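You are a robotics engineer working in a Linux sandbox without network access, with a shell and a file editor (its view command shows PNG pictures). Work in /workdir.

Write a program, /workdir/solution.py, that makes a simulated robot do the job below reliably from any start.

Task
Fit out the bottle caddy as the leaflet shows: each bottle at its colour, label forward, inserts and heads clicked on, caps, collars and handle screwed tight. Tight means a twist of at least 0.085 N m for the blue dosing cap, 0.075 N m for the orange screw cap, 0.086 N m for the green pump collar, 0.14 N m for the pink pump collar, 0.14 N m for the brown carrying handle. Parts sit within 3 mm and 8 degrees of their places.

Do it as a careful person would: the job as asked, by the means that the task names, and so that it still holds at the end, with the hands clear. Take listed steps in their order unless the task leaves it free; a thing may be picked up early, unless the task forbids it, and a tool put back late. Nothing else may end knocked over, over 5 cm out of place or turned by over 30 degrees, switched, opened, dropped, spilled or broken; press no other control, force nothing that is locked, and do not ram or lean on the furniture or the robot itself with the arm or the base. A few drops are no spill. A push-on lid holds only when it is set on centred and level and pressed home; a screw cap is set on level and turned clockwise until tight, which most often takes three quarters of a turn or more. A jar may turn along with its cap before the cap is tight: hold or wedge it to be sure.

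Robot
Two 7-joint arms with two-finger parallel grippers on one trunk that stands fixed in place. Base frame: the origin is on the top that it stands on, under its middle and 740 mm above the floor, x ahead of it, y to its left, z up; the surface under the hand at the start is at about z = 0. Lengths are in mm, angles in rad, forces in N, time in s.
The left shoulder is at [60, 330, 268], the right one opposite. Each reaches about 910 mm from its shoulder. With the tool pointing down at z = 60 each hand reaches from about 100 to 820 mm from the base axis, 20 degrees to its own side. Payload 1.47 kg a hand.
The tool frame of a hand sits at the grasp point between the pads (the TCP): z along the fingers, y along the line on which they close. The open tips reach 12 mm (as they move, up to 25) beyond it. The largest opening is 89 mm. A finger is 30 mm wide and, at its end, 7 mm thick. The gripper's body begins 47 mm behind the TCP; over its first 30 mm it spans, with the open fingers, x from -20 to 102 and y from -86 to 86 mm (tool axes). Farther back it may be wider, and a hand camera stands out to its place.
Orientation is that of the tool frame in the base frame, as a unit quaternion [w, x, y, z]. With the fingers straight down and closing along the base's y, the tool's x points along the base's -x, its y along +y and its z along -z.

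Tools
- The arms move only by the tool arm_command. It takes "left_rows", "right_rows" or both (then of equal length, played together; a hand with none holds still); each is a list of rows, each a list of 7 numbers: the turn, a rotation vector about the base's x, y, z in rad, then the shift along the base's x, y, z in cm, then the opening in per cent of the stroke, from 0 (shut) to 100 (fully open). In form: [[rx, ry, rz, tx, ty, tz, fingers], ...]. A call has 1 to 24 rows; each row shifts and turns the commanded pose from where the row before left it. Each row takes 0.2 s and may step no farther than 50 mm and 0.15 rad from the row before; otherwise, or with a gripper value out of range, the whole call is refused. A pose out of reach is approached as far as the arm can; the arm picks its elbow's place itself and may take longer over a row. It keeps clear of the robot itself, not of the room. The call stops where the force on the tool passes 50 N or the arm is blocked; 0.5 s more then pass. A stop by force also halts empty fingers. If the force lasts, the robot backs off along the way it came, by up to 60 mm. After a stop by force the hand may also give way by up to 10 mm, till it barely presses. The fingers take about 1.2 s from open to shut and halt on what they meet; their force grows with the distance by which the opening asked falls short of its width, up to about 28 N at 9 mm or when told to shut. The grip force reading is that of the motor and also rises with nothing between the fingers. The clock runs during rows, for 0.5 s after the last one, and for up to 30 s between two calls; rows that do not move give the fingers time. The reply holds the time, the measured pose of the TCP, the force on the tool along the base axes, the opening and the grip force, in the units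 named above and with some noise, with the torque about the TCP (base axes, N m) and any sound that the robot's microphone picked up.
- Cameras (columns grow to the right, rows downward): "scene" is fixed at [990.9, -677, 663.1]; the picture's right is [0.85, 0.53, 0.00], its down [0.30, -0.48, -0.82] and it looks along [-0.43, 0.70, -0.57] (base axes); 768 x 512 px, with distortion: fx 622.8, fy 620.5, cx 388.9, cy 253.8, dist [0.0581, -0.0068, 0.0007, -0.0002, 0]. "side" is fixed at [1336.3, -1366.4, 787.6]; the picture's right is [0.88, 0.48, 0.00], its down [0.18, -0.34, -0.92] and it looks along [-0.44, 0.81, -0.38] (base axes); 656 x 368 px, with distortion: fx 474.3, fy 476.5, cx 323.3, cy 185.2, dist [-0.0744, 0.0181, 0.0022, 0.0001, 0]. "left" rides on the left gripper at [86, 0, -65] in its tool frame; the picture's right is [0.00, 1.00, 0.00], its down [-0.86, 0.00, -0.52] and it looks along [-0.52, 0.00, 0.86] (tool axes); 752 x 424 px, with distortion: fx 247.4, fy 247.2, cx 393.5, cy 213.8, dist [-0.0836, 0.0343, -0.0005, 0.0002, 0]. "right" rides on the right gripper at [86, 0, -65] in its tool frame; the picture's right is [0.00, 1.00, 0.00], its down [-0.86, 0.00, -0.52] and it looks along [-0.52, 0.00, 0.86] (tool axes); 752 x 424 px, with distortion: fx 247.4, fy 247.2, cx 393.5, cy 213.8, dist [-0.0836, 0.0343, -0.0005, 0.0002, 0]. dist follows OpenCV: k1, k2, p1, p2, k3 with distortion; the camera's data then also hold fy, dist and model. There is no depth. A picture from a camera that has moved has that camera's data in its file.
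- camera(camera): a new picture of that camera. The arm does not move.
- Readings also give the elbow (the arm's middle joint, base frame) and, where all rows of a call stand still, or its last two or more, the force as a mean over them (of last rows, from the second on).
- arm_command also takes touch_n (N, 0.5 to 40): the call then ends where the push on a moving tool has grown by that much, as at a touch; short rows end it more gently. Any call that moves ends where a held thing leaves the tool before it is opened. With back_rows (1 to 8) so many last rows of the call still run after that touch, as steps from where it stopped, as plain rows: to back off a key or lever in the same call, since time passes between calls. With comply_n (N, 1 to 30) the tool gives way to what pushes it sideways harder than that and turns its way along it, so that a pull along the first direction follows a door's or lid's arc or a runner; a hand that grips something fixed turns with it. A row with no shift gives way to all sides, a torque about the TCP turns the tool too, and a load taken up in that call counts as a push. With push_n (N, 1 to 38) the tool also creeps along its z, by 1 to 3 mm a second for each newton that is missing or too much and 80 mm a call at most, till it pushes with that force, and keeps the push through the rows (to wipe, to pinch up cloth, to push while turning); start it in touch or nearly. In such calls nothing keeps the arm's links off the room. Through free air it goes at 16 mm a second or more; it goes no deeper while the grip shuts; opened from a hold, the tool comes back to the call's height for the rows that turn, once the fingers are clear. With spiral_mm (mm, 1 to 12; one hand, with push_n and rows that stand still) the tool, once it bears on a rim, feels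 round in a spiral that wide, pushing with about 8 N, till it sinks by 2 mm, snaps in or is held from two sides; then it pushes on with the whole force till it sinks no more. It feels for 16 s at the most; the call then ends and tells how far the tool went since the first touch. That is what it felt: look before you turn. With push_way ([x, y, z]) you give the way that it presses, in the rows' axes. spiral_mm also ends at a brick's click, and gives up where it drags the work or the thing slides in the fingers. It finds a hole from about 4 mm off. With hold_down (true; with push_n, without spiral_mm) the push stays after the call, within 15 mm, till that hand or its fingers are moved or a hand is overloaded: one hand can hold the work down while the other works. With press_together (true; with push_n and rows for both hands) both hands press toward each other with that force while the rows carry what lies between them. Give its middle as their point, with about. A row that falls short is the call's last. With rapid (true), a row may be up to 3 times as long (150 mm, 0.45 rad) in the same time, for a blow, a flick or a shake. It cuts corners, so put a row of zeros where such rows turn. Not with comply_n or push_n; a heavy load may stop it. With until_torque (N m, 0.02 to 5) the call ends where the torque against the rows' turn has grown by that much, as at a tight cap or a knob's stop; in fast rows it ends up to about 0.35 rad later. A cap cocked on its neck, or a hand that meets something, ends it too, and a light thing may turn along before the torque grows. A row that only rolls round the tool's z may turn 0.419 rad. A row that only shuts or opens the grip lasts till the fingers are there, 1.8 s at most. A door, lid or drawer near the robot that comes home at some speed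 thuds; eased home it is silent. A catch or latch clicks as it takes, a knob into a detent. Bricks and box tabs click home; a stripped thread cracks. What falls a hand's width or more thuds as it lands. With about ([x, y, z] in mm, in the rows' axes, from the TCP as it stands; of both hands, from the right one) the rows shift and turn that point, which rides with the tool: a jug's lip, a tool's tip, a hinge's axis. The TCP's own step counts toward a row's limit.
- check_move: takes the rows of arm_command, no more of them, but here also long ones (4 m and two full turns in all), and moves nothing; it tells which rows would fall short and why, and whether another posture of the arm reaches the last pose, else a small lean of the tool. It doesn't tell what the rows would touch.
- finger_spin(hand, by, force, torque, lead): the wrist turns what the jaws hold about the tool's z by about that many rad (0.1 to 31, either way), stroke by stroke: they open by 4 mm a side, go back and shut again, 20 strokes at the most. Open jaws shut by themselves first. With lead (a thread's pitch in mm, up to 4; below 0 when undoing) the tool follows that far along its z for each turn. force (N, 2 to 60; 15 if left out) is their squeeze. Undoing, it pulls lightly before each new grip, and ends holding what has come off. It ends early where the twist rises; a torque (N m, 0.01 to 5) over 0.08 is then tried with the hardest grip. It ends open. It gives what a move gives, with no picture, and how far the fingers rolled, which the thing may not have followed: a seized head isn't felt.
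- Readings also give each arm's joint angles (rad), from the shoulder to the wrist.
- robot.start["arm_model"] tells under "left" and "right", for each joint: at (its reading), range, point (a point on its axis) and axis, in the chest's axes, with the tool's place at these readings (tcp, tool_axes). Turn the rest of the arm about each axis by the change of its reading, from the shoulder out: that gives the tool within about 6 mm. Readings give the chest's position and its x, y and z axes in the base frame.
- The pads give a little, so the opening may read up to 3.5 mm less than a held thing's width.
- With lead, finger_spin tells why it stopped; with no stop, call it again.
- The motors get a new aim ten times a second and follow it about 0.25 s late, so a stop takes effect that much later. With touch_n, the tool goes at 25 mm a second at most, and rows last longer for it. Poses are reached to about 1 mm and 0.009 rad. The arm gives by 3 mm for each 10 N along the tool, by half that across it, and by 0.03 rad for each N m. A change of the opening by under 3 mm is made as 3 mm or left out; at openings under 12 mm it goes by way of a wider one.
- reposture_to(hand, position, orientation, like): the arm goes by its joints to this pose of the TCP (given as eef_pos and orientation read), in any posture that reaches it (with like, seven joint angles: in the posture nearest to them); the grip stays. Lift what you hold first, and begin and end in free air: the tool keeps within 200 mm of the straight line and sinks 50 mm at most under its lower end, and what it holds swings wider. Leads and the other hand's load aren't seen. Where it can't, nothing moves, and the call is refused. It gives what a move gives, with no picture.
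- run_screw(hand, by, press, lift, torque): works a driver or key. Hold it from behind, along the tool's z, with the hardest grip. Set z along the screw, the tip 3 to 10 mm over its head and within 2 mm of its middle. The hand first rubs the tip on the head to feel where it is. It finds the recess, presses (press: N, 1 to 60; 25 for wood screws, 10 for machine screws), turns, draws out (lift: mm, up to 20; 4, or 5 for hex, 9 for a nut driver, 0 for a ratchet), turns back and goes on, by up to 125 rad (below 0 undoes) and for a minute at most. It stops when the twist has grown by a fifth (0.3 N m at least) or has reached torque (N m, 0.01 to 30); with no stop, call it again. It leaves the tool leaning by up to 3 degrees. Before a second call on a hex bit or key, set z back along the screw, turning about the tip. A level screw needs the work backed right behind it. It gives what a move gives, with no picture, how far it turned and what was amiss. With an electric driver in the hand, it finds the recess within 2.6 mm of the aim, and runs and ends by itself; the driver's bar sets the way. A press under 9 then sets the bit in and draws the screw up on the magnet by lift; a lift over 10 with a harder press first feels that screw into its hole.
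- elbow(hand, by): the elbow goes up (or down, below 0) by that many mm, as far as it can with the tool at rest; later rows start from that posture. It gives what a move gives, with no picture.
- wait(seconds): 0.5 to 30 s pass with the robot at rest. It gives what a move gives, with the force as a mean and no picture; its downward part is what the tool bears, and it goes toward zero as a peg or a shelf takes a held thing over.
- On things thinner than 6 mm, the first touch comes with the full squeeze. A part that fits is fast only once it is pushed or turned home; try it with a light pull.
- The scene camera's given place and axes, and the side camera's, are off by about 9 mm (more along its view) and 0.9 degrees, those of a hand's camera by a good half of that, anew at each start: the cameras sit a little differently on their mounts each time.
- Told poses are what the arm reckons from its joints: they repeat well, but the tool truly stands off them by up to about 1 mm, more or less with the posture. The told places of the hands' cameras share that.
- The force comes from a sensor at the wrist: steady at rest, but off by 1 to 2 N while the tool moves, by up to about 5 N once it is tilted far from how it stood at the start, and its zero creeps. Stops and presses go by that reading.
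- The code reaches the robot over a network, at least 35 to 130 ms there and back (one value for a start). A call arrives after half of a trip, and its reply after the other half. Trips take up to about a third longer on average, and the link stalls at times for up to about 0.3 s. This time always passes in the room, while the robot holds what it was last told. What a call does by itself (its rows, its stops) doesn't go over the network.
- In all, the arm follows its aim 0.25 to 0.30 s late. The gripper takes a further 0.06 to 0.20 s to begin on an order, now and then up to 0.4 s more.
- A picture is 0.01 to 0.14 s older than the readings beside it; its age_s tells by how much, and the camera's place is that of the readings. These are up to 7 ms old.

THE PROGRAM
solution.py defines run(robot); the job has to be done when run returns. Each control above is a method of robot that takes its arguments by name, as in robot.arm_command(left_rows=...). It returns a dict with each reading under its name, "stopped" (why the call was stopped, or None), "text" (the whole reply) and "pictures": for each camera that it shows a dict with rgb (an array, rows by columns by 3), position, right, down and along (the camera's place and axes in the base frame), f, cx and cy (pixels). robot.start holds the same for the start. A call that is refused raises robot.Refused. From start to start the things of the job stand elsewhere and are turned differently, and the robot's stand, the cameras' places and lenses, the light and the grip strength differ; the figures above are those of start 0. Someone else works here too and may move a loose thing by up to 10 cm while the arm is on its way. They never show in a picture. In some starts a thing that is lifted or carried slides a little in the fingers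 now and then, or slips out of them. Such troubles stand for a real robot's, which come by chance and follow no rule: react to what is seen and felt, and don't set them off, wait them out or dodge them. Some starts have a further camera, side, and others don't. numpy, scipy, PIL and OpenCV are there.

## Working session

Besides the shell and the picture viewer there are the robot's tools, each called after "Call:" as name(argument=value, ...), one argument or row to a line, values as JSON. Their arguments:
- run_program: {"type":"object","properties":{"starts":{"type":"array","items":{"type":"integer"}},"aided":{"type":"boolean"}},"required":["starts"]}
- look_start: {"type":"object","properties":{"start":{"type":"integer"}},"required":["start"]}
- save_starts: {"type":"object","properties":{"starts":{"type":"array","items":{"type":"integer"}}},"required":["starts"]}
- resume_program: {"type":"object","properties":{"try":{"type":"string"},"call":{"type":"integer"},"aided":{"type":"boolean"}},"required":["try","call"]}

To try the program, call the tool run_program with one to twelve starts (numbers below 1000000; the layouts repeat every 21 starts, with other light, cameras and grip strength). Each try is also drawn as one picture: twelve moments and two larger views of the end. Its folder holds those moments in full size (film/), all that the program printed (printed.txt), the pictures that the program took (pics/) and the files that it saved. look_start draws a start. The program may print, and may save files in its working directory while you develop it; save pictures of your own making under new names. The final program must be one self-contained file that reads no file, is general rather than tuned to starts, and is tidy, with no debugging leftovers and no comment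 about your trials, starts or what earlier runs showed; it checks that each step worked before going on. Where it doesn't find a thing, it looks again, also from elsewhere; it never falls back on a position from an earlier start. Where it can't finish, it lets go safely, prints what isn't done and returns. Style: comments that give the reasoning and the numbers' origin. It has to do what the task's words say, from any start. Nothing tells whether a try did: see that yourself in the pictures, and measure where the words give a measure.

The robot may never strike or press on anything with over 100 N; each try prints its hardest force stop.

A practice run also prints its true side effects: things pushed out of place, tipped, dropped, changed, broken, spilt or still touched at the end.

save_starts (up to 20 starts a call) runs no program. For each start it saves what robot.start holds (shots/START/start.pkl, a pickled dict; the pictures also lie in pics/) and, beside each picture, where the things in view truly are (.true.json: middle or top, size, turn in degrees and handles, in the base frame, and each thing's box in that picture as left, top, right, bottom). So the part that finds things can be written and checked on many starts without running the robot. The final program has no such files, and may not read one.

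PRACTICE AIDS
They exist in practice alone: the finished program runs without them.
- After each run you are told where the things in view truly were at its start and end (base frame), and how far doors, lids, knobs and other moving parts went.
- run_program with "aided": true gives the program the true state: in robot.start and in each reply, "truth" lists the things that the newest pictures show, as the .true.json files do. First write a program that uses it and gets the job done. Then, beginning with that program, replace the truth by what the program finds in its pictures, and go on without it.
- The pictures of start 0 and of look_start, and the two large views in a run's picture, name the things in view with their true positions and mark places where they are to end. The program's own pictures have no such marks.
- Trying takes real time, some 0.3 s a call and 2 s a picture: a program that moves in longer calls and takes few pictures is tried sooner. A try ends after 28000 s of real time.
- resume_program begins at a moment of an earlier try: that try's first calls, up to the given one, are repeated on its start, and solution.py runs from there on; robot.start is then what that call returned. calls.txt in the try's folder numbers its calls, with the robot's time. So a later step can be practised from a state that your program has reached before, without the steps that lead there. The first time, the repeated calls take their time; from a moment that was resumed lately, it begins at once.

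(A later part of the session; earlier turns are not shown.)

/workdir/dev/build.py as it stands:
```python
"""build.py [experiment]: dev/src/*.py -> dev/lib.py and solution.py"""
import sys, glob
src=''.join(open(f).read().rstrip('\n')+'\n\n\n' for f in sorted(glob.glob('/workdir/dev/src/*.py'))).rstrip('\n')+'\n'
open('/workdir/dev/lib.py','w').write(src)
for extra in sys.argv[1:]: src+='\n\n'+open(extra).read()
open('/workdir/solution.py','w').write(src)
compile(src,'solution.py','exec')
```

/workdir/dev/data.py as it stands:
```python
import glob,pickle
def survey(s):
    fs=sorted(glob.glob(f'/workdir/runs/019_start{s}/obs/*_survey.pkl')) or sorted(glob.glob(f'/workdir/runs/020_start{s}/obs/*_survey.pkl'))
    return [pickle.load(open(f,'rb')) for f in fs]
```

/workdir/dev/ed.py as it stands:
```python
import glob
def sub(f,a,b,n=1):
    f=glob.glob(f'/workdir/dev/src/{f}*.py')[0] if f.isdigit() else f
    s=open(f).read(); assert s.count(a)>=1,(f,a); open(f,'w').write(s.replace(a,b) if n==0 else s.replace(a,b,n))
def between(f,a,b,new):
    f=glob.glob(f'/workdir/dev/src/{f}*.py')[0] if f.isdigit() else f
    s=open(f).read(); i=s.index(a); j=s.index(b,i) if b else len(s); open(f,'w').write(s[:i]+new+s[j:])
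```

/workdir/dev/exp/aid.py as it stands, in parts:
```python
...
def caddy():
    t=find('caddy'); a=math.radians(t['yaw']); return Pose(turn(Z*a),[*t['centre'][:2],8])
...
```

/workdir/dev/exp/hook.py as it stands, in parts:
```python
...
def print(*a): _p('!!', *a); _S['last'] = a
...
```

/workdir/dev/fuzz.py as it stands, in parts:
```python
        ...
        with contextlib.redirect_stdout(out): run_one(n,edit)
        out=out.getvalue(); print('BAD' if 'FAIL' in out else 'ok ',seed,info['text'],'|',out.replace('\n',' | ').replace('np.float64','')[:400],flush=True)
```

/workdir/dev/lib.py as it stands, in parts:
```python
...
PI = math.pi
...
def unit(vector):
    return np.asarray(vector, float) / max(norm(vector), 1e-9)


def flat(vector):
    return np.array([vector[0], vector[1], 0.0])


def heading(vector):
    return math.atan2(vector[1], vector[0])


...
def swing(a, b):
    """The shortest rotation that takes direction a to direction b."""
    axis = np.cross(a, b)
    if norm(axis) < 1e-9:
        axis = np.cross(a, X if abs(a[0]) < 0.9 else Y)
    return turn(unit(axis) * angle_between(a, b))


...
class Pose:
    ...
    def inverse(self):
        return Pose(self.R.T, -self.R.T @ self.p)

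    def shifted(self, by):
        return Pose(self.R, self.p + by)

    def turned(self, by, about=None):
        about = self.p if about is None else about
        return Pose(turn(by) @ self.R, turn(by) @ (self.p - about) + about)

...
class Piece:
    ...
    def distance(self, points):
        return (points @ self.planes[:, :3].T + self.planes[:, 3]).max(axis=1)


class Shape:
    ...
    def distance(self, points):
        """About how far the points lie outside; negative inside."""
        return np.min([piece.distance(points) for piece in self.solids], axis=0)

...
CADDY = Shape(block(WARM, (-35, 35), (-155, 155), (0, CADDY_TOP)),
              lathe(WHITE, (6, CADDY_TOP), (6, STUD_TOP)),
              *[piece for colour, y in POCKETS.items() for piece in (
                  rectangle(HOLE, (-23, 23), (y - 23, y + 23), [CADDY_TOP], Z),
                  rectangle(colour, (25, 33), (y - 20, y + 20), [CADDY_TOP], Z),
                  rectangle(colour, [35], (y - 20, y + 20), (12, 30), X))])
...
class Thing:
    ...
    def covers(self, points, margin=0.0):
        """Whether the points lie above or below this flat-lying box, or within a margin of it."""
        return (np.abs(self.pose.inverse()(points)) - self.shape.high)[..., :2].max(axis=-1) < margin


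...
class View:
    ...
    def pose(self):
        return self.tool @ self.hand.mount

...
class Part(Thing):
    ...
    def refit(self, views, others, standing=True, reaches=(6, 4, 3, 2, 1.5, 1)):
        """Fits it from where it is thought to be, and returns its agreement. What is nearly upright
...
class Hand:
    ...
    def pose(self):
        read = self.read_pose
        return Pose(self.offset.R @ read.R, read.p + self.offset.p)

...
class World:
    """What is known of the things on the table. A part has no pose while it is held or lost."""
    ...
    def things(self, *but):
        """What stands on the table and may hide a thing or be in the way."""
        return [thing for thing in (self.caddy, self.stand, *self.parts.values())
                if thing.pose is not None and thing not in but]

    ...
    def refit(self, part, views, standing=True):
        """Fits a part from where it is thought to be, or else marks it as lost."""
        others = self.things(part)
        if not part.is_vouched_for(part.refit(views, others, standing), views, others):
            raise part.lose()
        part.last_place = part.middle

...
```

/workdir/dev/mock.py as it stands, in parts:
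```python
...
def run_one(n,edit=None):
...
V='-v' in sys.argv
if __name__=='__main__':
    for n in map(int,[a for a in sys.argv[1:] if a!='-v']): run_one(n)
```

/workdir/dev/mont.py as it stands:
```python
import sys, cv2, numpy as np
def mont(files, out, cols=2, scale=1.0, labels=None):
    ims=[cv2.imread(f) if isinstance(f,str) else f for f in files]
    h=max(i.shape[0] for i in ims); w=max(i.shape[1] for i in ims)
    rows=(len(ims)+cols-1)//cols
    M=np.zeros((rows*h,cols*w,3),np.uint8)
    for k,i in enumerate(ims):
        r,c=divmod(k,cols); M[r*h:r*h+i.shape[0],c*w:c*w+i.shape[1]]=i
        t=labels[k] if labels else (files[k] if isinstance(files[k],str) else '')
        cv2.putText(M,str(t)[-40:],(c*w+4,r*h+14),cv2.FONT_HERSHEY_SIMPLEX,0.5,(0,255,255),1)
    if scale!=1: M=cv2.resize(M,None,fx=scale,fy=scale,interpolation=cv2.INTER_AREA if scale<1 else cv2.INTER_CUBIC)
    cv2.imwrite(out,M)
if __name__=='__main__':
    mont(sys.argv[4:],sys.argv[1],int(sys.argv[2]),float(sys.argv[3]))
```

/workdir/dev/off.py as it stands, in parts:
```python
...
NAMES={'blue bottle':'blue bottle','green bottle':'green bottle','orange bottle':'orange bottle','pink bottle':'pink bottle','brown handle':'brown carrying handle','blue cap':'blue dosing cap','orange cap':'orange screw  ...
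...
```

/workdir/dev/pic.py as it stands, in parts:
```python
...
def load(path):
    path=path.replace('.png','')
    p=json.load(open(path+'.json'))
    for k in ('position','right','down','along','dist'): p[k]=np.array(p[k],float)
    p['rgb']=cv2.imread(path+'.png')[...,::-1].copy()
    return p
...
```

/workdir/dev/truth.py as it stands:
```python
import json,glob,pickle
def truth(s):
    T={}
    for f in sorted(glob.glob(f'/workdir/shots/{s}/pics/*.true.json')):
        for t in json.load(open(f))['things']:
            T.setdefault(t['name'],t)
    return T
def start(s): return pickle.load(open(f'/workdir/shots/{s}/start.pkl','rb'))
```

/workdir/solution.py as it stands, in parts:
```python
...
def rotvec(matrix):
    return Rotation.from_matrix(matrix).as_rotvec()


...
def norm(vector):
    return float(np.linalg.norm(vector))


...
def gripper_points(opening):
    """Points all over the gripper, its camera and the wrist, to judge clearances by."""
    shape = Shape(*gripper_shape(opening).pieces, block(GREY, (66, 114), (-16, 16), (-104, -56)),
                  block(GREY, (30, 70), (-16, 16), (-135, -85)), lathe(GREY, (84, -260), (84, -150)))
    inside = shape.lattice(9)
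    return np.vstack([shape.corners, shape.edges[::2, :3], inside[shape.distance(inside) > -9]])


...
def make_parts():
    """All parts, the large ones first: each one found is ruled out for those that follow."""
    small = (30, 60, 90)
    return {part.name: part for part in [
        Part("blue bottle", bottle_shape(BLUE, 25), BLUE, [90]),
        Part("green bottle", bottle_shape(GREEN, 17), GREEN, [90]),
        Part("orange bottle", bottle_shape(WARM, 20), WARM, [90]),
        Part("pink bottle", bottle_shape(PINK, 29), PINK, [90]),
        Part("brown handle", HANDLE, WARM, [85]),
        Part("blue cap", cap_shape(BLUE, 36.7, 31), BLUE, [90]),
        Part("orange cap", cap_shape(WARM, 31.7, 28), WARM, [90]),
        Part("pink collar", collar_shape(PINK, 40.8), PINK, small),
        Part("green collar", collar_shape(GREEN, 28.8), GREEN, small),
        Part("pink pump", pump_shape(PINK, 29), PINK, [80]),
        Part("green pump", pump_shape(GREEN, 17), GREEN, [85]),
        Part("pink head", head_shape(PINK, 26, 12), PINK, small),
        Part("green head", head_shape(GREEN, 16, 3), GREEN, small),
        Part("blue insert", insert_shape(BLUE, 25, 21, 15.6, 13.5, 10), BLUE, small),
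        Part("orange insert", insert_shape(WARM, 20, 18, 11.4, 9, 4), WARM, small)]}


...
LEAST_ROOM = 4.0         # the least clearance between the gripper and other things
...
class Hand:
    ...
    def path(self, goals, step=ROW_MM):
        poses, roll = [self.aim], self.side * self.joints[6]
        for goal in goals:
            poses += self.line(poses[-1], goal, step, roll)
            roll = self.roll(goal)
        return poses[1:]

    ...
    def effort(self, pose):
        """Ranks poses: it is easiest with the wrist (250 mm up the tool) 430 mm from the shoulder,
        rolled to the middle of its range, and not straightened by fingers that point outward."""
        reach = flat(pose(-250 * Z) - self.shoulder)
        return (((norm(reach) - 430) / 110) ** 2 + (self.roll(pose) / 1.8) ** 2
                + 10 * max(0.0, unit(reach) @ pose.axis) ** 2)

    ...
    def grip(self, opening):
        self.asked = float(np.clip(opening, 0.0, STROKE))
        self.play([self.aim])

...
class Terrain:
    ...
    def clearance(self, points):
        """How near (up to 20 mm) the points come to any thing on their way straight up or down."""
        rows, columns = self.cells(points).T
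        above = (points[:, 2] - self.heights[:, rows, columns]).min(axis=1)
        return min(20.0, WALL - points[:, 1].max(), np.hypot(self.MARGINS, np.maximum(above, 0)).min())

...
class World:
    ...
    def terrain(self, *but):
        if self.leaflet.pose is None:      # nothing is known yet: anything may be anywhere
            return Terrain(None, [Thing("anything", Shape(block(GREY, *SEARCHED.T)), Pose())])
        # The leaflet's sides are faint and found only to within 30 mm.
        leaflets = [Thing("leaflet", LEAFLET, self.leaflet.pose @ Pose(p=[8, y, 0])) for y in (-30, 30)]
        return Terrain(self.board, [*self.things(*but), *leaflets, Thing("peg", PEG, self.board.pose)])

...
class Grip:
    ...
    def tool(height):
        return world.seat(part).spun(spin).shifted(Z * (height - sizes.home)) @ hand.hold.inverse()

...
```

```bash
cd /workdir/dev; cat > /tmp/e.py <<'EOF'
import sys; sys.path.insert(0,'/workdir/dev')
from ed import sub, between
sub('26',"# the tool's axes in the grips tried since it was last set down as planned","# the tool's poses in all grips tried on it so far")
sub('45','''        if options and terrain.clearance(tool(gripper_points(round(grip.width)))) >= LEAST_ROOM / 2:
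''','''        # A grip that has been tried at this very place has led nowhere; it gets one more chance.
        repeats = sum(norm(tool.p - old.p) < 25 and norm(rotvec(tool.R @ old.R.T)) < 0.4 for old in part.tried)
        if options and repeats < 2 and terrain.clearance(tool(gripper_points(round(grip.width)))) >= LEAST_ROOM / 2:
''')
sub('45','''            worth -= 5 * sum(norm(rotvec(tool.R @ R.T)) < 0.3 for R in part.tried)     # it may fail the same way
''','')
sub('45','(merit + worth - hand.effort(tool), hand, grip, opening, ends) for hand in hands]','(merit + worth - 5 * repeats - hand.effort(tool), hand, grip, opening, ends) for hand in hands]')
sub('50','part.tried.append(tool.R)','part.tried.append(tool)')
sub('50','''    part.tried.clear()
''','')
EOF
python /tmp/e.py; python build.py; grep -nE '.{121,}' ../solution.py; (A=8 python fuzz.py 162 163 | sed 's/blue bottle/B/g; s/the right arm has no safe posture for a move/NSP/g' | cut -c1-530) & A=8 python fuzz.py 11 12 | cut -c1-330; wait; timeout 300 python mock.py 3 13 | cut -c1-100;  python build.py exp/hook.py
```

```text
BAD 162 B t90 at [ 273. -332.   22.] table, 48 from leaflet, caddy 93 | B: NSP | B: NSP | B: no way was found to grip the B | B: no way was found to grip the B | B: no way was found to grip the B | B: no way was found to grip the B | B: no way was found to grip the B | 
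ok  11 pink bottle t90 at [ 406. -268.   30.] board, 5 from caddy, caddy 5 | pink bottle: the pink bottle did not come to rest where it can be gripped | pink bottle: the pink bottle did not come to rest where it can be gripped | 2 t647 cpu46 8 141 570 j1 0.32 j7 2.72  pink bottle t90 r tool0>0 w44 room16; pink bottle t90 r tool5
3 t1620 cpu46 17 270 1254 j1 0.21 j7 2.75  blue bottle t90 l tool15>15 w44 room14; blue bottle t90 r
13 t1680 cpu57 23 280 1314 j1 0.17 j7 2.74  orange bottle t90 r tool0>0 w44 room20; orange bottle t9
```

```bash
cd /workdir/dev; cat > /tmp/t.py <<'EOF'
import sys; sys.path.insert(0,'/workdir/dev')
from off import *
L=[k for k in range(21) if k!=18]; W={}
for n in L:
    P=pickle.load(open(f'/workdir/dev/cache/w{n}.pkl','rb'))[0]; w=W[n]=World()
    for t in (w.board,w.caddy,w.stand,w.leaflet,*w.parts.values()): t.pose=P[t.name]
y=lambda t: np.degrees(heading(t.pose.R[:,0]))
for n,w in W.items():
    B=w.board.pose.inverse(); T=[t for t in w.things() if t.pose is not None]
    gaps=sorted((b.distance(a.pose(a.shape.points)).min(),a.name,b.name) for a,b in itertools.combinations(T,2) if {a.name,b.name}!={'stand','green pump'})
    print(n,'board',w.board.pose.p[:2].round(),'%.0f'%y(w.board),'caddy',B(w.caddy.pose.p)[:2].round(),'%.0f'%y(w.caddy),'stand',B(w.stand.pose.p)[:2].round(),'%.0f'%y(w.stand),'leaf',w.leaflet.pose.p[:2].round(),'%.0f'%y(w.leaflet),'|',', '.join('%.0f %s/%s'%g for g in gaps[:2]))
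for name in W[0].parts:
    A=np.array([w.board.pose.inverse()(w.parts[name].middle)[:2] for w in W.values() if w.parts[name].pose is not None])
    print(name,'median',np.median(A,0).round(),'min',A.min(0).round(),'max',A.max(0).round())
EOF
python /tmp/t.py
```

```text
0 board [488.  58.] -0 caddy [-94.   5.] 163 stand [-90. 257.] -0 leaf [273.  30.] -4 | 24 stand/pink head, 24 caddy/stand
1 board [476. -67.] 0 caddy [-103.   -7.] 7 stand [-90. 256.] 0 leaf [278. -39.] -4 | 23 pink head/green head, 31 caddy/pink bottle
2 board [495. -77.] -0 caddy [-92.  -6.] 170 stand [-90. 256.] -0 leaf [286.  -4.] 2 | 3 pink pump/pink head, 25 blue bottle/pink bottle
3 board [485.  22.] -0 caddy [-65.  -2.] -0 stand [-90. 257.] -0 leaf [298.  13.] -1 | 1 stand/pink pump, 28 green bottle/blue cap
4 board [490.  30.] -0 caddy [-96.  15.] -17 stand [-90. 257.] -0 leaf [269.  35.] 1 | 14 caddy/stand, 24 pink pump/green head
5 board [490. -70.] -0 caddy [-65.   1.] 0 stand [-90. 257.] -0 leaf [273.  30.] -5 | 14 brown handle/green collar, 26 green bottle/orange cap
6 board [490. -69.] -0 caddy [-65.  -2.] -0 stand [-90. 256.] -0 leaf [259. -30.] -3 | 16 green bottle/blue insert, 21 pink collar/pink head
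7 board [490. -69.] -0 caddy [-65.  -2.] -0 stand [-91. 256.] -0 leaf [274.   4.] -4 | 21 caddy/orange insert, 32 blue cap/blue insert
8 board [489.  30.] -0 caddy [-108.   14.] 172 stand [-90. 257.] -0 leaf [275.  16.] 2 | 15 caddy/stand, 18 green bottle/orange insert
9 board [489. -69.] -0 caddy [-59.  22.] 31 stand [-90. 257.] -0 leaf [283.  -7.] 3 | 14 caddy/stand, 36 stand/pink collar
10 board [488. -69.] 1 caddy [-65.  -2.] 1 stand [-90. 256.] 1 leaf [265. -23.] -4 | 29 caddy/pink bottle, 32 caddy/stand
11 board [490. -69.] 0 caddy [-65.  -1.] 0 stand [-90. 257.] 0 leaf [275.  23.] -5 | 12 stand/pink pump, 16 caddy/pink bottle
12 board [485. -61.] 2 caddy [-65.  -0.] 2 stand [-90. 257.] 2 leaf [281. -35.] -3 | 2 stand/pink pump, 10 caddy/brown handle
13 board [490.  29.] 0 caddy [-65.   1.] 0 stand [-91. 259.] -0 leaf [281. -23.] -2 | 5 brown handle/orange insert, 16 stand/pink collar
14 board [490. -68.] 0 caddy [-65.  -2.] 0 stand [-90. 257.] -0 leaf [277.  71.] 7 | 13 caddy/brown handle, 14 pink pump/pink head
15 board [490.  30.] -0 caddy [-52. -17.] -11 stand [-90. 257.] -0 leaf [258. -24.] -1 | -0 stand/pink pump, 9 pink pump/pink head
16 board [487. -59.] 1 caddy [-65.  -1.] 1 stand [-90. 257.] 1 leaf [295. -73.] -1 | 13 stand/pink pump, 18 pink collar/pink pump
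17 board [490.  30.] 0 caddy [-65.  -0.] -0 stand [-90. 257.] 0 leaf [275.   8.] -7 | 19 caddy/pink bottle, 27 caddy/orange insert
19 board [490. -68.] 0 caddy [-65.  -1.] 0 stand [-90. 256.] -0 leaf [286. -41.] 5 | 29 pink pump/pink head, 32 stand/pink pump
20 board [490.  30.] -0 caddy [-65.   0.] -0 stand [-90. 257.] -0 leaf [260.  11.] -2 | 4 stand/pink pump, 15 caddy/green bottle
blue bottle median [-133. -344.] min [-241. -450.] max [  -6. -246.]
green bottle median [  10. -215.] min [ -26. -231.] max [  69. -175.]
orange bottle median [ -13. -317.] min [ -67. -450.] max [  66. -250.]
pink bottle median [-105. -214.] min [-148. -233.] max [ -66. -165.]
brown handle median [120.  75.] min [39. 44.] max [154. 115.]
blue cap median [  94. -301.] min [  48. -389.] max [ 119. -243.]
orange cap median [  93. -141.] min [  46. -150.] max [100. -34.]
pink collar median [ 15. 214.] min [-27. 152.] max [ 49. 244.]
green collar median [113. 193.] min [ 53. 134.] max [169. 249.]
pink pump median [ 19. 340.] min [-95. 247.] max [142. 466.]
green pump median [-90. 215.] min [-91. 214.] max [-89. 216.]
pink head median [ 14. 316.] min [-25. 250.] max [ 62. 408.]
green head median [103. 313.] min [ 45. 252.] max [158. 415.]
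blue insert median [ 162. -176.] min [  17. -373.] max [177.  60.]
orange insert median [ 43. -39.] min [   3. -132.] max [96. 54.]
```

```bash
cd /workdir/dev; cat > layouts.py <<'EOF'
"""new layouts, recombined from the known ones, through the mock.  layouts.py first last | layouts.py seed -v"""
import mock, io
from mock import *
L=[k for k in range(21) if k!=18]
def settle(n):
    w=World(); P=pickle.load(open(f'/workdir/dev/cache/w{n}.pkl','rb'))[0]; T=truth(n)
    for th in (w.board,w.caddy,w.stand,w.leaflet,*w.parts.values()): th.pose=P[th.name]
    for nm,p in w.parts.items():
        tr=T[NAMES[nm]]
        if 10<tr['tilt']<45:
            a=np.radians(tr['tilt']); p.pose=p.pose.turned(rotvec(swing(p.pose.axis,np.cos(a)*Z+np.sin(a)*unit(flat(p.pose.axis)))),p.middle)
        if p.kind not in('pump','handle'): p.refit([],[])
        pts=p.pose(p.shape.corners); g=(pts[:,2]-8*w.board.covers(pts,0)).min()
        if g<4: p.pose=p.pose.shifted(-Z*g)
    return w
SRC=[settle(n) for n in L]
def gap(a,b): return min(b.distance(a.pose(a.shape.points)).min(),a.distance(b.pose(b.shape.points)).min())
def setup(seed):
    rng=np.random.default_rng(seed); n=int(rng.choice(L))
    def edit(w):
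        def borrowed(name):
            s=SRC[rng.integers(len(SRC))]; t=s.caddy if name=='caddy' else s.parts[name]
            return w.board.pose@s.board.pose.inverse()@t.pose
        while True:
            w.caddy.pose=borrowed('caddy')
            if rng.random()<0.4: w.caddy.pose=w.caddy.pose.turned(Z*rng.normal(0,0.12)).shifted(flat(rng.normal(0,10,3)))
            if gap(w.caddy,w.stand)>12 and gap(w.caddy,w.leaflet)>15 and w.board.covers(w.caddy.pose(CADDY.corners),8).all(): break
        placed=[w.caddy,w.stand,w.leaflet]
        for p in w.parts.values():
            if p.name=='green pump': continue
            for k in range(500):
                p.pose=borrowed(p.name); on=w.board.covers(p.pose(p.shape.corners),0)
                if p.kind=='handle' and p.pose.tilt<0.2: pass
                elif on.all() or not on.any(): p.pose=p.pose.turned(Z*rng.uniform(-PI,PI),p.middle).shifted(flat(rng.normal(0,15,3)))
                else: p.pose=p.pose.shifted(flat(rng.normal(0,10,3)))
                now=w.board.covers(p.pose(p.shape.corners),0)
                if abs(now.mean()-on.mean())<0.1 and min(gap(p,o) for o in placed)>rng.choice([2,10,15,20]): break
            p.last_place=p.middle; placed.append(p)
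    return n,edit
if __name__=='__main__':
    a=[int(x) for x in sys.argv[1:] if x!='-v']
    for seed in range(*a) if len(a)>1 else a:
        n,edit=setup(seed); out=io.StringIO()
        with contextlib.redirect_stdout(out): run_one(n,edit)
        out=out.getvalue(); print('BAD' if 'FAIL' in out else 'ok ' if out.count('\n')==1 else 'meh',seed,'|',out.replace('\n',' | ').replace('np.float64','')[:900],flush=True)
EOF
A=4 timeout 300 python layouts.py 0 2 | cut -c1-300; cp lib.py /tmp/lib_before_039.py; A=4 nohup nice python layouts.py 2 140 > /tmp/l1.txt 2>&1 &
```

```text
ok  0 | 17 t1473 cpu36 16 240 1131 j1 0.20 j7 2.94  blue insert t25 r tool15>28 w29 room20; pink pump t83 l tool27>56 w34 room14; brown handle t88 l tool55>33 w33 room12 | 
ok  1 | 9 t1449 cpu31 11 236 1108 j1 0.23 j7 2.77  pink pump t83 l tool27>56 w34 room10; brown handle t88 l tool35>53 w16 room14 | 
```

```bash
cd /workdir/dev; python build.py exp/hook.py; tail -3 ../solution.py | cut -c1-80
```

```text
        job.finish()
    except Exception: print(traceback.format_exc())
    builtins.print(str(_S.get('last'))[-90:], 'cpu %.0f %dMB' % (time.process_ti
```

Call:
run_program(
  starts=[115,116,117,118,119,120,121,122,123,124],
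  aided=true,
)

```text
start 115: the program ran to its end; ended at 1903 s after 1305 calls; force stops 0; side effects: none; picture: runs/039_start115/film.png
truly, at the start (base frame, mm): wooden bottle caddy middle [423.0, -71.0, 33.0], turned 91.0 degrees; blue bottle middle [252.0, -343.0, 22.0], turned -93.0 degrees; green bottle middle [470.0, -289.0, 58.0], turned 151.0 degrees; orange bottle middle [518.0, -375.0, 58.0], turned 74.0 degrees; pink bottle middle [368.0, -273.0, 58.0], turned -22.0 degrees; thin spray pump middle [395.0, 143.0, 71.0], turned 91.0 degrees; thick foam pump middle [460.0, 398.0, 13.0], turned -126.0 degrees; pale blue pour spout middle [656.0, -73.0, 15.0], turned 110.0 degrees; blue dosing cap middle [602.0, -311.0, 24.0], turned -155.0 degrees; pale orange dropper plug middle [536.0, -201.0, 17.0], turned 145.0 degrees; orange screw cap middle [568.0, -101.0, 22.0], turned -170.0 degrees; green pump collar middle [559.0, 151.0, 17.0], turned 85.0 degrees; green spray head middle [640.0, 281.0, 17.0], turned 76.0 degrees; pink pump collar middle [534.0, 84.0, 17.0], turned 159.0 degrees; pink foam head middle [476.0, 255.0, 17.0], turned -136.0 degrees; brown carrying handle middle [602.0, 5.0, 20.0], turned 55.0 degrees
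truly, at the end (base frame, mm): wooden bottle caddy middle [423.0, -71.0, 33.0], turned 91.0 degrees; blue bottle middle [424.0, -190.0, 66.0], turned 92.0 degrees; green bottle middle [424.0, -121.0, 66.0], turned 92.0 degrees; orange bottle middle [421.0, -21.0, 66.0], turned 92.0 degrees; pink bottle middle [421.0, 49.0, 66.0], turned 90.0 degrees; thin spray pump middle [423.0, -121.0, 84.0], turned 82.0 degrees; thick foam pump middle [421.0, 49.0, 83.0], turned -21.0 degrees; pale blue pour spout middle [424.0, -190.0, 119.0], turned -155.0 degrees; blue dosing cap middle [424.0, -190.0, 119.0], turned -135.0 degrees; pale orange dropper plug middle [421.0, -21.0, 117.0], turned 175.0 degrees; orange screw cap middle [421.0, -21.0, 117.0], turned -144.0 degrees; green pump collar middle [424.0, -121.0, 112.0], turned 104.0 degrees; green spray head middle [425.0, -120.0, 139.0], turned 94.0 degrees; pink pump collar middle [421.0, 49.0, 112.0], turned 131.0 degrees; pink foam head middle [427.0, 49.0, 139.0], turned 90.0 degrees; brown carrying handle middle [423.0, -71.0, 122.0], turned 4.0 degrees
('The caddy is fitted out.',) cpu 155 295MB

start 116: the program ran to its end; ended at 1684 s after 1186 calls; force stops 0; side effects: none; picture: runs/039_start116/film.png
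truly, at the start (base frame, mm): wooden bottle caddy middle [425.0, -70.0, 33.0], turned 90.0 degrees; blue bottle middle [385.0, -378.0, 58.0], turned -159.0 degrees; green bottle middle [509.0, -243.0, 58.0], turned 160.0 degrees; orange bottle middle [474.0, -391.0, 58.0], turned 78.0 degrees; pink bottle middle [424.0, -264.0, 58.0], turned -86.0 degrees; thin spray pump middle [400.0, 145.0, 71.0], turned 90.0 degrees; thick foam pump middle [449.0, 314.0, 20.0], turned -17.0 degrees; pale blue pour spout middle [629.0, -404.0, 19.0], turned 179.0 degrees; blue dosing cap middle [561.0, -395.0, 24.0], turned 71.0 degrees; pale orange dropper plug middle [505.0, -15.0, 17.0], turned 84.0 degrees; orange screw cap middle [542.0, -149.0, 22.0], turned 7.0 degrees; green pump collar middle [589.0, 76.0, 17.0], turned -34.0 degrees; green spray head middle [613.0, 241.0, 17.0], turned 150.0 degrees; pink pump collar middle [468.0, 174.0, 17.0], turned 9.0 degrees; pink foam head middle [523.0, 272.0, 17.0], turned 62.0 degrees; brown carrying handle middle [575.0, 25.0, 84.0], turned 90.0 degrees
truly, at the end (base frame, mm): wooden bottle caddy middle [425.0, -69.0, 33.0], turned 90.0 degrees; blue bottle middle [423.0, -189.0, 66.0], turned 92.0 degrees; green bottle middle [424.0, -118.0, 66.0], turned 90.0 degrees; orange bottle middle [425.0, -18.0, 66.0], turned 90.0 degrees; pink bottle middle [426.0, 52.0, 66.0], turned 90.0 degrees; thin spray pump middle [424.0, -118.0, 83.0], turned 47.0 degrees; thick foam pump middle [425.0, 52.0, 83.0], turned -34.0 degrees; pale blue pour spout middle [423.0, -189.0, 119.0], turned -164.0 degrees; blue dosing cap middle [423.0, -189.0, 119.0], turned 94.0 degrees; pale orange dropper plug middle [425.0, -18.0, 117.0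], turned 50.0 degrees; orange screw cap middle [425.0, -18.0, 117.0], turned 29.0 degrees; green pump collar middle [424.0, -118.0, 112.0], turned -111.0 degrees; green spray head middle [425.0, -118.0, 139.0], turned 87.0 degrees; pink pump collar middle [426.0, 52.0, 112.0], turned -45.0 degrees; pink foam head middle [431.0, 52.0, 140.0], turned 90.0 degrees; brown carrying handle middle [425.0, -69.0, 122.0], turned 72.0 degrees
('The caddy is fitted out.',) cpu 135 294MB

start 117: the program ran to its end; ended at 1764 s after 1246 calls; force stops 0; side effects: none; picture: runs/039_start117/film.png
truly, at the start (base frame, mm): wooden bottle caddy middle [421.0, -63.0, 33.0], turned 92.0 degrees; blue bottle middle [490.0, -437.0, 58.0], turned 135.0 degrees; green bottle middle [502.0, -276.0, 58.0], turned 92.0 degrees; orange bottle middle [504.0, -361.0, 58.0], turned 92.0 degrees; pink bottle middle [402.0, -261.0, 58.0], turned 60.0 degrees; thin spray pump middle [390.0, 151.0, 71.0], turned 92.0 degrees; thick foam pump middle [472.0, 225.0, 20.0], turned 87.0 degrees; pale blue pour spout middle [660.0, 4.0, 15.0], turned -105.0 degrees; blue dosing cap middle [594.0, -345.0, 24.0], turned 92.0 degrees; pale orange dropper plug middle [516.0, -35.0, 17.0], turned 11.0 degrees; orange screw cap middle [537.0, -138.0, 22.0], turned -154.0 degrees; green pump collar middle [554.0, 138.0, 17.0], turned 155.0 degrees; green spray head middle [635.0, 283.0, 17.0], turned 54.0 degrees; pink pump collar middle [495.0, 154.0, 17.0], turned 92.0 degrees; pink foam head middle [466.0, 348.0, 12.0], turned -175.0 degrees; brown carrying handle middle [522.0, 15.0, 22.0], turned -156.0 degrees
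truly, at the end (base frame, mm): wooden bottle caddy middle [420.0, -62.0, 33.0], turned 92.0 degrees; blue bottle middle [423.0, -182.0, 66.0], turned 92.0 degrees; green bottle middle [421.0, -112.0, 66.0], turned 92.0 degrees; orange bottle middle [419.0, -12.0, 66.0], turned 93.0 degrees; pink bottle middle [417.0, 58.0, 66.0], turned 93.0 degrees; thin spray pump middle [421.0, -112.0, 83.0], turned 49.0 degrees; thick foam pump middle [417.0, 58.0, 83.0], turned 114.0 degrees; pale blue pour spout middle [423.0, -182.0, 119.0], turned -134.0 degrees; blue dosing cap middle [423.0, -182.0, 119.0], turned 121.0 degrees; pale orange dropper plug middle [419.0, -12.0, 117.0], turned 37.0 degrees; orange screw cap middle [419.0, -12.0, 117.0], turned -131.0 degrees; green pump collar middle [421.0, -112.0, 112.0], turned 154.0 degrees; green spray head middle [422.0, -112.0, 139.0], turned 93.0 degrees; pink pump collar middle [417.0, 58.0, 112.0], turned 60.0 degrees; pink foam head middle [423.0, 59.0, 139.0], turned 92.0 degrees; brown carrying handle middle [420.0, -62.0, 122.0], turned 137.0 degrees
('The caddy is fitted out.',) cpu 150 348MB

start 118: the program ran to its end; ended at 1945 s after 1350 calls; force stops 0; side effects: none; picture: runs/039_start118/film.png
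truly, at the start (base frame, mm): wooden bottle caddy middle [425.0, 30.0, 33.0], turned 90.0 degrees; blue bottle middle [405.0, -315.0, 58.0], turned 105.0 degrees; green bottle middle [467.0, -175.0, 58.0], turned -65.0 degrees; orange bottle middle [555.0, -419.0, 22.0], turned -149.0 degrees; pink bottle middle [384.0, -186.0, 58.0], turned -41.0 degrees; thin spray pump middle [400.0, 245.0, 71.0], turned 90.0 degrees; thick foam pump middle [628.0, 387.0, 22.0], turned 116.0 degrees; pale blue pour spout middle [662.0, -58.0, 14.0], turned -44.0 degrees; blue dosing cap middle [600.0, -272.0, 24.0], turned 78.0 degrees; pale orange dropper plug middle [546.0, 66.0, 17.0], turned 83.0 degrees; orange screw cap middle [575.0, -120.0, 22.0], turned -112.0 degrees; green pump collar middle [571.0, 225.0, 17.0], turned 23.0 degrees; green spray head middle [549.0, 390.0, 17.0], turned -107.0 degrees; pink pump collar middle [464.0, 268.0, 17.0], turned 5.0 degrees; pink foam head middle [528.0, 296.0, 17.0], turned -111.0 degrees; brown carrying handle middle [616.0, 105.0, 18.0], turned -76.0 degrees
truly, at the end (base frame, mm): wooden bottle caddy middle [424.0, 31.0, 33.0], turned 89.0 degrees; blue bottle middle [422.0, -88.0, 66.0], turned 89.0 degrees; green bottle middle [423.0, -18.0, 66.0], turned 90.0 degrees; orange bottle middle [425.0, 81.0, 66.0], turned 91.0 degrees; pink bottle middle [426.0, 151.0, 66.0], turned 89.0 degrees; thin spray pump middle [422.0, -18.0, 84.0], turned 63.0 degrees; thick foam pump middle [426.0, 150.0, 83.0], turned 119.0 degrees; pale blue pour spout middle [422.0, -88.0, 119.0], turned -83.0 degrees; blue dosing cap middle [422.0, -88.0, 119.0], turned 105.0 degrees; pale orange dropper plug middle [425.0, 81.0, 117.0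], turned 144.0 degrees; orange screw cap middle [425.0, 81.0, 117.0], turned -80.0 degrees; green pump collar middle [423.0, -18.0, 112.0], turned 27.0 degrees; green spray head middle [424.0, -18.0, 139.0], turned 90.0 degrees; pink pump collar middle [426.0, 151.0, 112.0], turned -23.0 degrees; pink foam head middle [432.0, 150.0, 140.0], turned 88.0 degrees; brown carrying handle middle [424.0, 31.0, 122.0], turned -148.0 degrees
('The caddy is fitted out.',) cpu 170 349MB

start 119: the program ran to its end; ended at 1964 s after 1359 calls; force stops 0; side effects: none; picture: runs/039_start119/film.png
truly, at the start (base frame, mm): wooden bottle caddy middle [425.0, -70.0, 33.0], turned 90.0 degrees; blue bottle middle [340.0, -408.0, 58.0], turned -81.0 degrees; green bottle middle [510.0, -266.0, 58.0], turned 148.0 degrees; orange bottle middle [476.0, -370.0, 58.0], turned -42.0 degrees; pink bottle middle [400.0, -285.0, 58.0], turned 90.0 degrees; thin spray pump middle [400.0, 145.0, 71.0], turned 90.0 degrees; thick foam pump middle [498.0, 244.0, 20.0], turned 6.0 degrees; pale blue pour spout middle [659.0, -195.0, 15.0], turned -100.0 degrees; blue dosing cap middle [590.0, -357.0, 24.0], turned 90.0 degrees; pale orange dropper plug middle [535.0, -152.0, 17.0], turned -114.0 degrees; orange screw cap middle [590.0, -212.0, 22.0], turned 90.0 degrees; green pump collar middle [658.0, 159.0, 14.0], turned -69.0 degrees; green spray head middle [611.0, 235.0, 17.0], turned 178.0 degrees; pink pump collar middle [479.0, 131.0, 17.0], turned 51.0 degrees; pink foam head middle [505.0, 323.0, 17.0], turned 5.0 degrees; brown carrying handle middle [529.0, 2.0, 22.0], turned 126.0 degrees
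truly, at the end (base frame, mm): wooden bottle caddy middle [425.0, -69.0, 33.0], turned 90.0 degrees; blue bottle middle [424.0, -189.0, 66.0], turned 91.0 degrees; green bottle middle [424.0, -118.0, 66.0], turned 91.0 degrees; orange bottle middle [425.0, -19.0, 66.0], turned 90.0 degrees; pink bottle middle [426.0, 52.0, 66.0], turned 91.0 degrees; thin spray pump middle [424.0, -118.0, 83.0], turned 47.0 degrees; thick foam pump middle [426.0, 52.0, 83.0], turned 123.0 degrees; pale blue pour spout middle [424.0, -189.0, 119.0], turned -49.0 degrees; blue dosing cap middle [424.0, -189.0, 119.0], turned 116.0 degrees; pale orange dropper plug middle [425.0, -19.0, 117.0], turned -84.0 degrees; orange screw cap middle [425.0, -19.0, 117.0], turned 127.0 degrees; green pump collar middle [424.0, -118.0, 112.0], turned -151.0 degrees; green spray head middle [425.0, -118.0, 139.0], turned 91.0 degrees; pink pump collar middle [426.0, 52.0, 112.0], turned 0.0 degrees; pink foam head middle [432.0, 52.0, 139.0], turned 89.0 degrees; brown carrying handle middle [425.0, -69.0, 122.0], turned 137.0 degrees
('The caddy is fitted out.',) cpu 164 327MB

start 120: the program ran to its end; ended at 1800 s after 1207 calls; force stops 0; side effects: none; picture: runs/039_start120/film.png
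truly, at the start (base frame, mm): wooden bottle caddy middle [438.0, 13.0, 33.0], turned 79.0 degrees; blue bottle middle [331.0, -417.0, 22.0], turned -25.0 degrees; green bottle middle [500.0, -185.0, 58.0], turned 90.0 degrees; orange bottle middle [458.0, -340.0, 58.0], turned -1.0 degrees; pink bottle middle [400.0, -185.0, 58.0], turned 90.0 degrees; thin spray pump middle [400.0, 245.0, 71.0], turned 90.0 degrees; thick foam pump middle [430.0, 316.0, 26.0], turned -46.0 degrees; pale blue pour spout middle [658.0, -1.0, 15.0], turned 110.0 degrees; blue dosing cap middle [609.0, -313.0, 24.0], turned -19.0 degrees; pale orange dropper plug middle [564.0, 72.0, 17.0], turned 90.0 degrees; orange screw cap middle [551.0, -112.0, 22.0], turned 12.0 degrees; green pump collar middle [637.0, 250.0, 17.0], turned 167.0 degrees; green spray head middle [536.0, 341.0, 17.0], turned 85.0 degrees; pink pump collar middle [511.0, 262.0, 17.0], turned -110.0 degrees; pink foam head middle [485.0, 327.0, 17.0], turned 8.0 degrees; brown carrying handle middle [639.0, 93.0, 19.0], turned 5.0 degrees
truly, at the end (base frame, mm): wooden bottle caddy middle [438.0, 14.0, 33.0], turned 79.0 degrees; blue bottle middle [416.0, -104.0, 66.0], turned 81.0 degrees; green bottle middle [430.0, -36.0, 66.0], turned 80.0 degrees; orange bottle middle [448.0, 62.0, 66.0], turned 79.0 degrees; pink bottle middle [461.0, 131.0, 66.0], turned 78.0 degrees; thin spray pump middle [429.0, -36.0, 84.0], turned 54.0 degrees; thick foam pump middle [431.0, 316.0, 26.0], turned -47.0 degrees; pale blue pour spout middle [416.0, -104.0, 119.0], turned 0.0 degrees; blue dosing cap middle [416.0, -104.0, 119.0], turned 19.0 degrees; pale orange dropper plug middle [448.0, 62.0, 117.0], turned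 81.0 degrees; orange screw cap middle [448.0, 62.0, 117.0], turned 37.0 degrees; green pump collar middle [430.0, -36.0, 112.0], turned -177.0 degrees; green spray head middle [431.0, -36.0, 139.0], turned 80.0 degrees; pink pump collar middle [511.0, 262.0, 17.0], turned -110.0 degrees; pink foam head middle [485.0, 327.0, 17.0], turned 8.0 degrees; brown carrying handle middle [438.0, 14.0, 122.0], turned 83.0 degrees
('Not done: pink collar, pink pump, pink head.',) cpu 178 327MB

start 121: the program ran to its end; ended at 1761 s after 1228 calls; force stops 0; side effects: none; picture: runs/039_start121/film.png
truly, at the start (base frame, mm): wooden bottle caddy middle [423.0, -62.0, 33.0], turned 92.0 degrees; blue bottle middle [358.0, -412.0, 58.0], turned -51.0 degrees; green bottle middle [504.0, -275.0, 58.0], turned 92.0 degrees; orange bottle middle [469.0, -351.0, 58.0], turned -171.0 degrees; pink bottle middle [404.0, -278.0, 58.0], turned 92.0 degrees; thin spray pump middle [392.0, 152.0, 71.0], turned 92.0 degrees; thick foam pump middle [448.0, 220.0, 20.0], turned -173.0 degrees; pale blue pour spout middle [646.0, -118.0, 19.0], turned 135.0 degrees; blue dosing cap middle [577.0, -355.0, 24.0], turned 85.0 degrees; pale orange dropper plug middle [577.0, -86.0, 17.0], turned 16.0 degrees; orange screw cap middle [536.0, -149.0, 22.0], turned -97.0 degrees; green pump collar middle [624.0, 111.0, 17.0], turned -154.0 degrees; green spray head middle [593.0, 293.0, 17.0], turned 24.0 degrees; pink pump collar middle [497.0, 155.0, 17.0], turned 92.0 degrees; pink foam head middle [500.0, 259.0, 17.0], turned -131.0 degrees; brown carrying handle middle [552.0, 12.0, 22.0], turned 52.0 degrees
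truly, at the end (base frame, mm): wooden bottle caddy middle [424.0, -61.0, 33.0], turned 91.0 degrees; blue bottle middle [426.0, -181.0, 66.0], turned 93.0 degrees; green bottle middle [425.0, -112.0, 66.0], turned 93.0 degrees; orange bottle middle [422.0, -12.0, 66.0], turned 92.0 degrees; pink bottle middle [421.0, 59.0, 66.0], turned 93.0 degrees; thin spray pump middle [425.0, -112.0, 83.0], turned 67.0 degrees; thick foam pump middle [420.0, 59.0, 83.0], turned -24.0 degrees; pale blue pour spout middle [426.0, -181.0, 119.0], turned 138.0 degrees; blue dosing cap middle [426.0, -181.0, 119.0], turned 112.0 degrees; pale orange dropper plug middle [422.0, -12.0, 117.0], turned 30.0 degrees; orange screw cap middle [422.0, -12.0, 117.0], turned -63.0 degrees; green pump collar middle [425.0, -112.0, 112.0], turned -146.0 degrees; green spray head middle [426.0, -112.0, 140.0], turned 92.0 degrees; pink pump collar middle [421.0, 59.0, 112.0], turned 70.0 degrees; pink foam head middle [426.0, 59.0, 139.0], turned 92.0 degrees; brown carrying handle middle [424.0, -61.0, 122.0], turned -86.0 degrees
('The caddy is fitted out.',) cpu 146 300MB

start 122: the program ran to its end; ended at 2275 s after 1598 calls; force stops 0; side effects: none; picture: runs/039_start122/film.png
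truly, at the start (base frame, mm): wooden bottle caddy middle [425.0, 30.0, 33.0], turned 90.0 degrees; blue bottle middle [415.0, -415.0, 22.0], turned -26.0 degrees; green bottle middle [509.0, -160.0, 58.0], turned 4.0 degrees; orange bottle middle [479.0, -271.0, 58.0], turned 148.0 degrees; pink bottle middle [412.0, -167.0, 58.0], turned 0.0 degrees; thin spray pump middle [400.0, 245.0, 71.0], turned 90.0 degrees; thick foam pump middle [633.0, 374.0, 21.0], turned -106.0 degrees; pale blue pour spout middle [661.0, -291.0, 14.0], turned 152.0 degrees; blue dosing cap middle [554.0, -264.0, 24.0], turned -152.0 degrees; pale orange dropper plug middle [500.0, -24.0, 17.0], turned -134.0 degrees; orange screw cap middle [579.0, -23.0, 22.0], turned 137.0 degrees; green pump collar middle [623.0, 237.0, 17.0], turned 150.0 degrees; green spray head middle [595.0, 446.0, 7.0], turned 177.0 degrees; pink pump collar middle [538.0, 263.0, 17.0], turned -60.0 degrees; pink foam head middle [487.0, 352.0, 17.0], turned -62.0 degrees; brown carrying handle middle [631.0, 116.0, 18.0], turned -34.0 degrees
truly, at the end (base frame, mm): wooden bottle caddy middle [425.0, 31.0, 33.0], turned 90.0 degrees; blue bottle middle [424.0, -89.0, 66.0], turned 91.0 degrees; green bottle middle [425.0, -19.0, 66.0], turned 90.0 degrees; orange bottle middle [425.0, 81.0, 66.0], turned 91.0 degrees; pink bottle middle [425.0, 151.0, 66.0], turned 88.0 degrees; thin spray pump middle [424.0, -19.0, 84.0], turned 46.0 degrees; thick foam pump middle [426.0, 151.0, 83.0], turned -76.0 degrees; pale blue pour spout middle [424.0, -89.0, 119.0], turned -167.0 degrees; blue dosing cap middle [424.0, -89.0, 119.0], turned -120.0 degrees; pale orange dropper plug middle [425.0, 81.0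, 117.0], turned -88.0 degrees; orange screw cap middle [425.0, 81.0, 117.0], turned 154.0 degrees; green pump collar middle [425.0, -19.0, 112.0], turned 150.0 degrees; green spray head middle [426.0, -19.0, 139.0], turned 92.0 degrees; pink pump collar middle [425.0, 151.0, 112.0], turned -89.0 degrees; pink foam head middle [432.0, 151.0, 139.0], turned 90.0 degrees; brown carrying handle middle [425.0, 31.0, 122.0], turned 84.0 degrees
('The caddy is fitted out.',) cpu 167 312MB

start 123: the program ran to its end; ended at 1818 s after 1215 calls; force stops 0; side effects: none; picture: runs/039_start123/film.png
truly, at the start (base frame, mm): wooden bottle caddy middle [389.0, 7.0, 33.0], turned 81.0 degrees; blue bottle middle [462.0, -336.0, 58.0], turned -15.0 degrees; green bottle middle [519.0, -139.0, 58.0], turned 41.0 degrees; orange bottle middle [478.0, -254.0, 58.0], turned 113.0 degrees; pink bottle middle [352.0, -200.0, 58.0], turned -172.0 degrees; thin spray pump middle [400.0, 245.0, 71.0], turned 90.0 degrees; thick foam pump middle [563.0, 429.0, 21.0], turned 34.0 degrees; pale blue pour spout middle [658.0, -173.0, 15.0], turned 86.0 degrees; blue dosing cap middle [607.0, -275.0, 24.0], turned 141.0 degrees; pale orange dropper plug middle [507.0, 84.0, 17.0], turned 26.0 degrees; orange screw cap middle [536.0, -43.0, 22.0], turned -34.0 degrees; green pump collar middle [601.0, 212.0, 17.0], turned -108.0 degrees; green spray head middle [638.0, 301.0, 17.0], turned 85.0 degrees; pink pump collar middle [511.0, 152.0, 17.0], turned -168.0 degrees; pink foam head middle [511.0, 325.0, 17.0], turned 90.0 degrees; brown carrying handle middle [631.0, 128.0, 18.0], turned -127.0 degrees
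truly, at the end (base frame, mm): wooden bottle caddy middle [389.0, 7.0, 33.0], turned 81.0 degrees; blue bottle middle [370.0, -111.0, 66.0], turned 82.0 degrees; green bottle middle [381.0, -41.0, 66.0], turned 82.0 degrees; orange bottle middle [397.0, 57.0, 66.0], turned 83.0 degrees; pink bottle middle [409.0, 126.0, 66.0], turned 81.0 degrees; thin spray pump middle [380.0, -41.0, 84.0], turned 38.0 degrees; thick foam pump middle [409.0, 126.0, 83.0], turned -58.0 degrees; pale blue pour spout middle [370.0, -111.0, 119.0], turned -171.0 degrees; blue dosing cap middle [370.0, -111.0, 119.0], turned -174.0 degrees; pale orange dropper plug middle [397.0, 57.0, 117.0], turned 22.0 degrees; orange screw cap middle [397.0, 57.0, 117.0], turned -9.0 degrees; green pump collar middle [381.0, -41.0, 112.0], turned -147.0 degrees; green spray head middle [382.0, -42.0, 139.0], turned 82.0 degrees; pink pump collar middle [409.0, 126.0, 112.0], turned -170.0 degrees; pink foam head middle [415.0, 125.0, 140.0], turned 81.0 degrees; brown carrying handle middle [389.0, 7.0, 122.0], turned -164.0 degrees
('The caddy is fitted out.',) cpu 151 341MB

start 124: the program ran to its end; ended at 2170 s after 1438 calls; force stops 0; side effects: none; picture: runs/039_start124/film.png
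truly, at the start (base frame, mm): wooden bottle caddy middle [425.0, -70.0, 33.0], turned 90.0 degrees; blue bottle middle [275.0, -433.0, 22.0], turned -92.0 degrees; green bottle middle [464.0, -286.0, 58.0], turned -167.0 degrees; orange bottle middle [506.0, -442.0, 58.0], turned -56.0 degrees; pink bottle middle [355.0, -273.0, 58.0], turned 78.0 degrees; thin spray pump middle [400.0, 145.0, 71.0], turned 90.0 degrees; thick foam pump middle [440.0, 304.0, 20.0], turned 71.0 degrees; pale blue pour spout middle [643.0, -128.0, 19.0], turned -138.0 degrees; blue dosing cap middle [538.0, -341.0, 24.0], turned -17.0 degrees; pale orange dropper plug middle [522.0, -198.0, 17.0], turned 16.0 degrees; orange screw cap middle [588.0, -198.0, 22.0], turned 33.0 degrees; green pump collar middle [572.0, 167.0, 17.0], turned -136.0 degrees; green spray head middle [579.0, 311.0, 17.0], turned 30.0 degrees; pink pump collar middle [481.0, 164.0, 17.0], turned -37.0 degrees; pink foam head middle [508.0, 248.0, 17.0], turned -68.0 degrees; brown carrying handle middle [608.0, 46.0, 18.0], turned 78.0 degrees
truly, at the end (base frame, mm): wooden bottle caddy middle [425.0, -67.0, 33.0], turned 89.0 degrees; blue bottle middle [423.0, -187.0, 66.0], turned 90.0 degrees; green bottle middle [425.0, -117.0, 66.0], turned 91.0 degrees; orange bottle middle [426.0, -17.0, 66.0], turned 90.0 degrees; pink bottle middle [428.0, 53.0, 66.0], turned 90.0 degrees; thin spray pump middle [424.0, -117.0, 83.0], turned 47.0 degrees; thick foam pump middle [428.0, 52.0, 83.0], turned -29.0 degrees; pale blue pour spout middle [423.0, -187.0, 119.0], turned -140.0 degrees; blue dosing cap middle [423.0, -187.0, 119.0], turned -2.0 degrees; pale orange dropper plug middle [426.0, -17.0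, 117.0], turned 40.0 degrees; orange screw cap middle [426.0, -17.0, 117.0], turned 72.0 degrees; green pump collar middle [425.0, -117.0, 112.0], turned -104.0 degrees; green spray head middle [426.0, -117.0, 139.0], turned 92.0 degrees; pink pump collar middle [428.0, 53.0, 112.0], turned -66.0 degrees; pink foam head middle [434.0, 52.0, 139.0], turned 91.0 degrees; brown carrying handle middle [425.0, -67.0, 122.0], turned -160.0 degrees
('The caddy is fitted out.',) cpu 182 308MB
```

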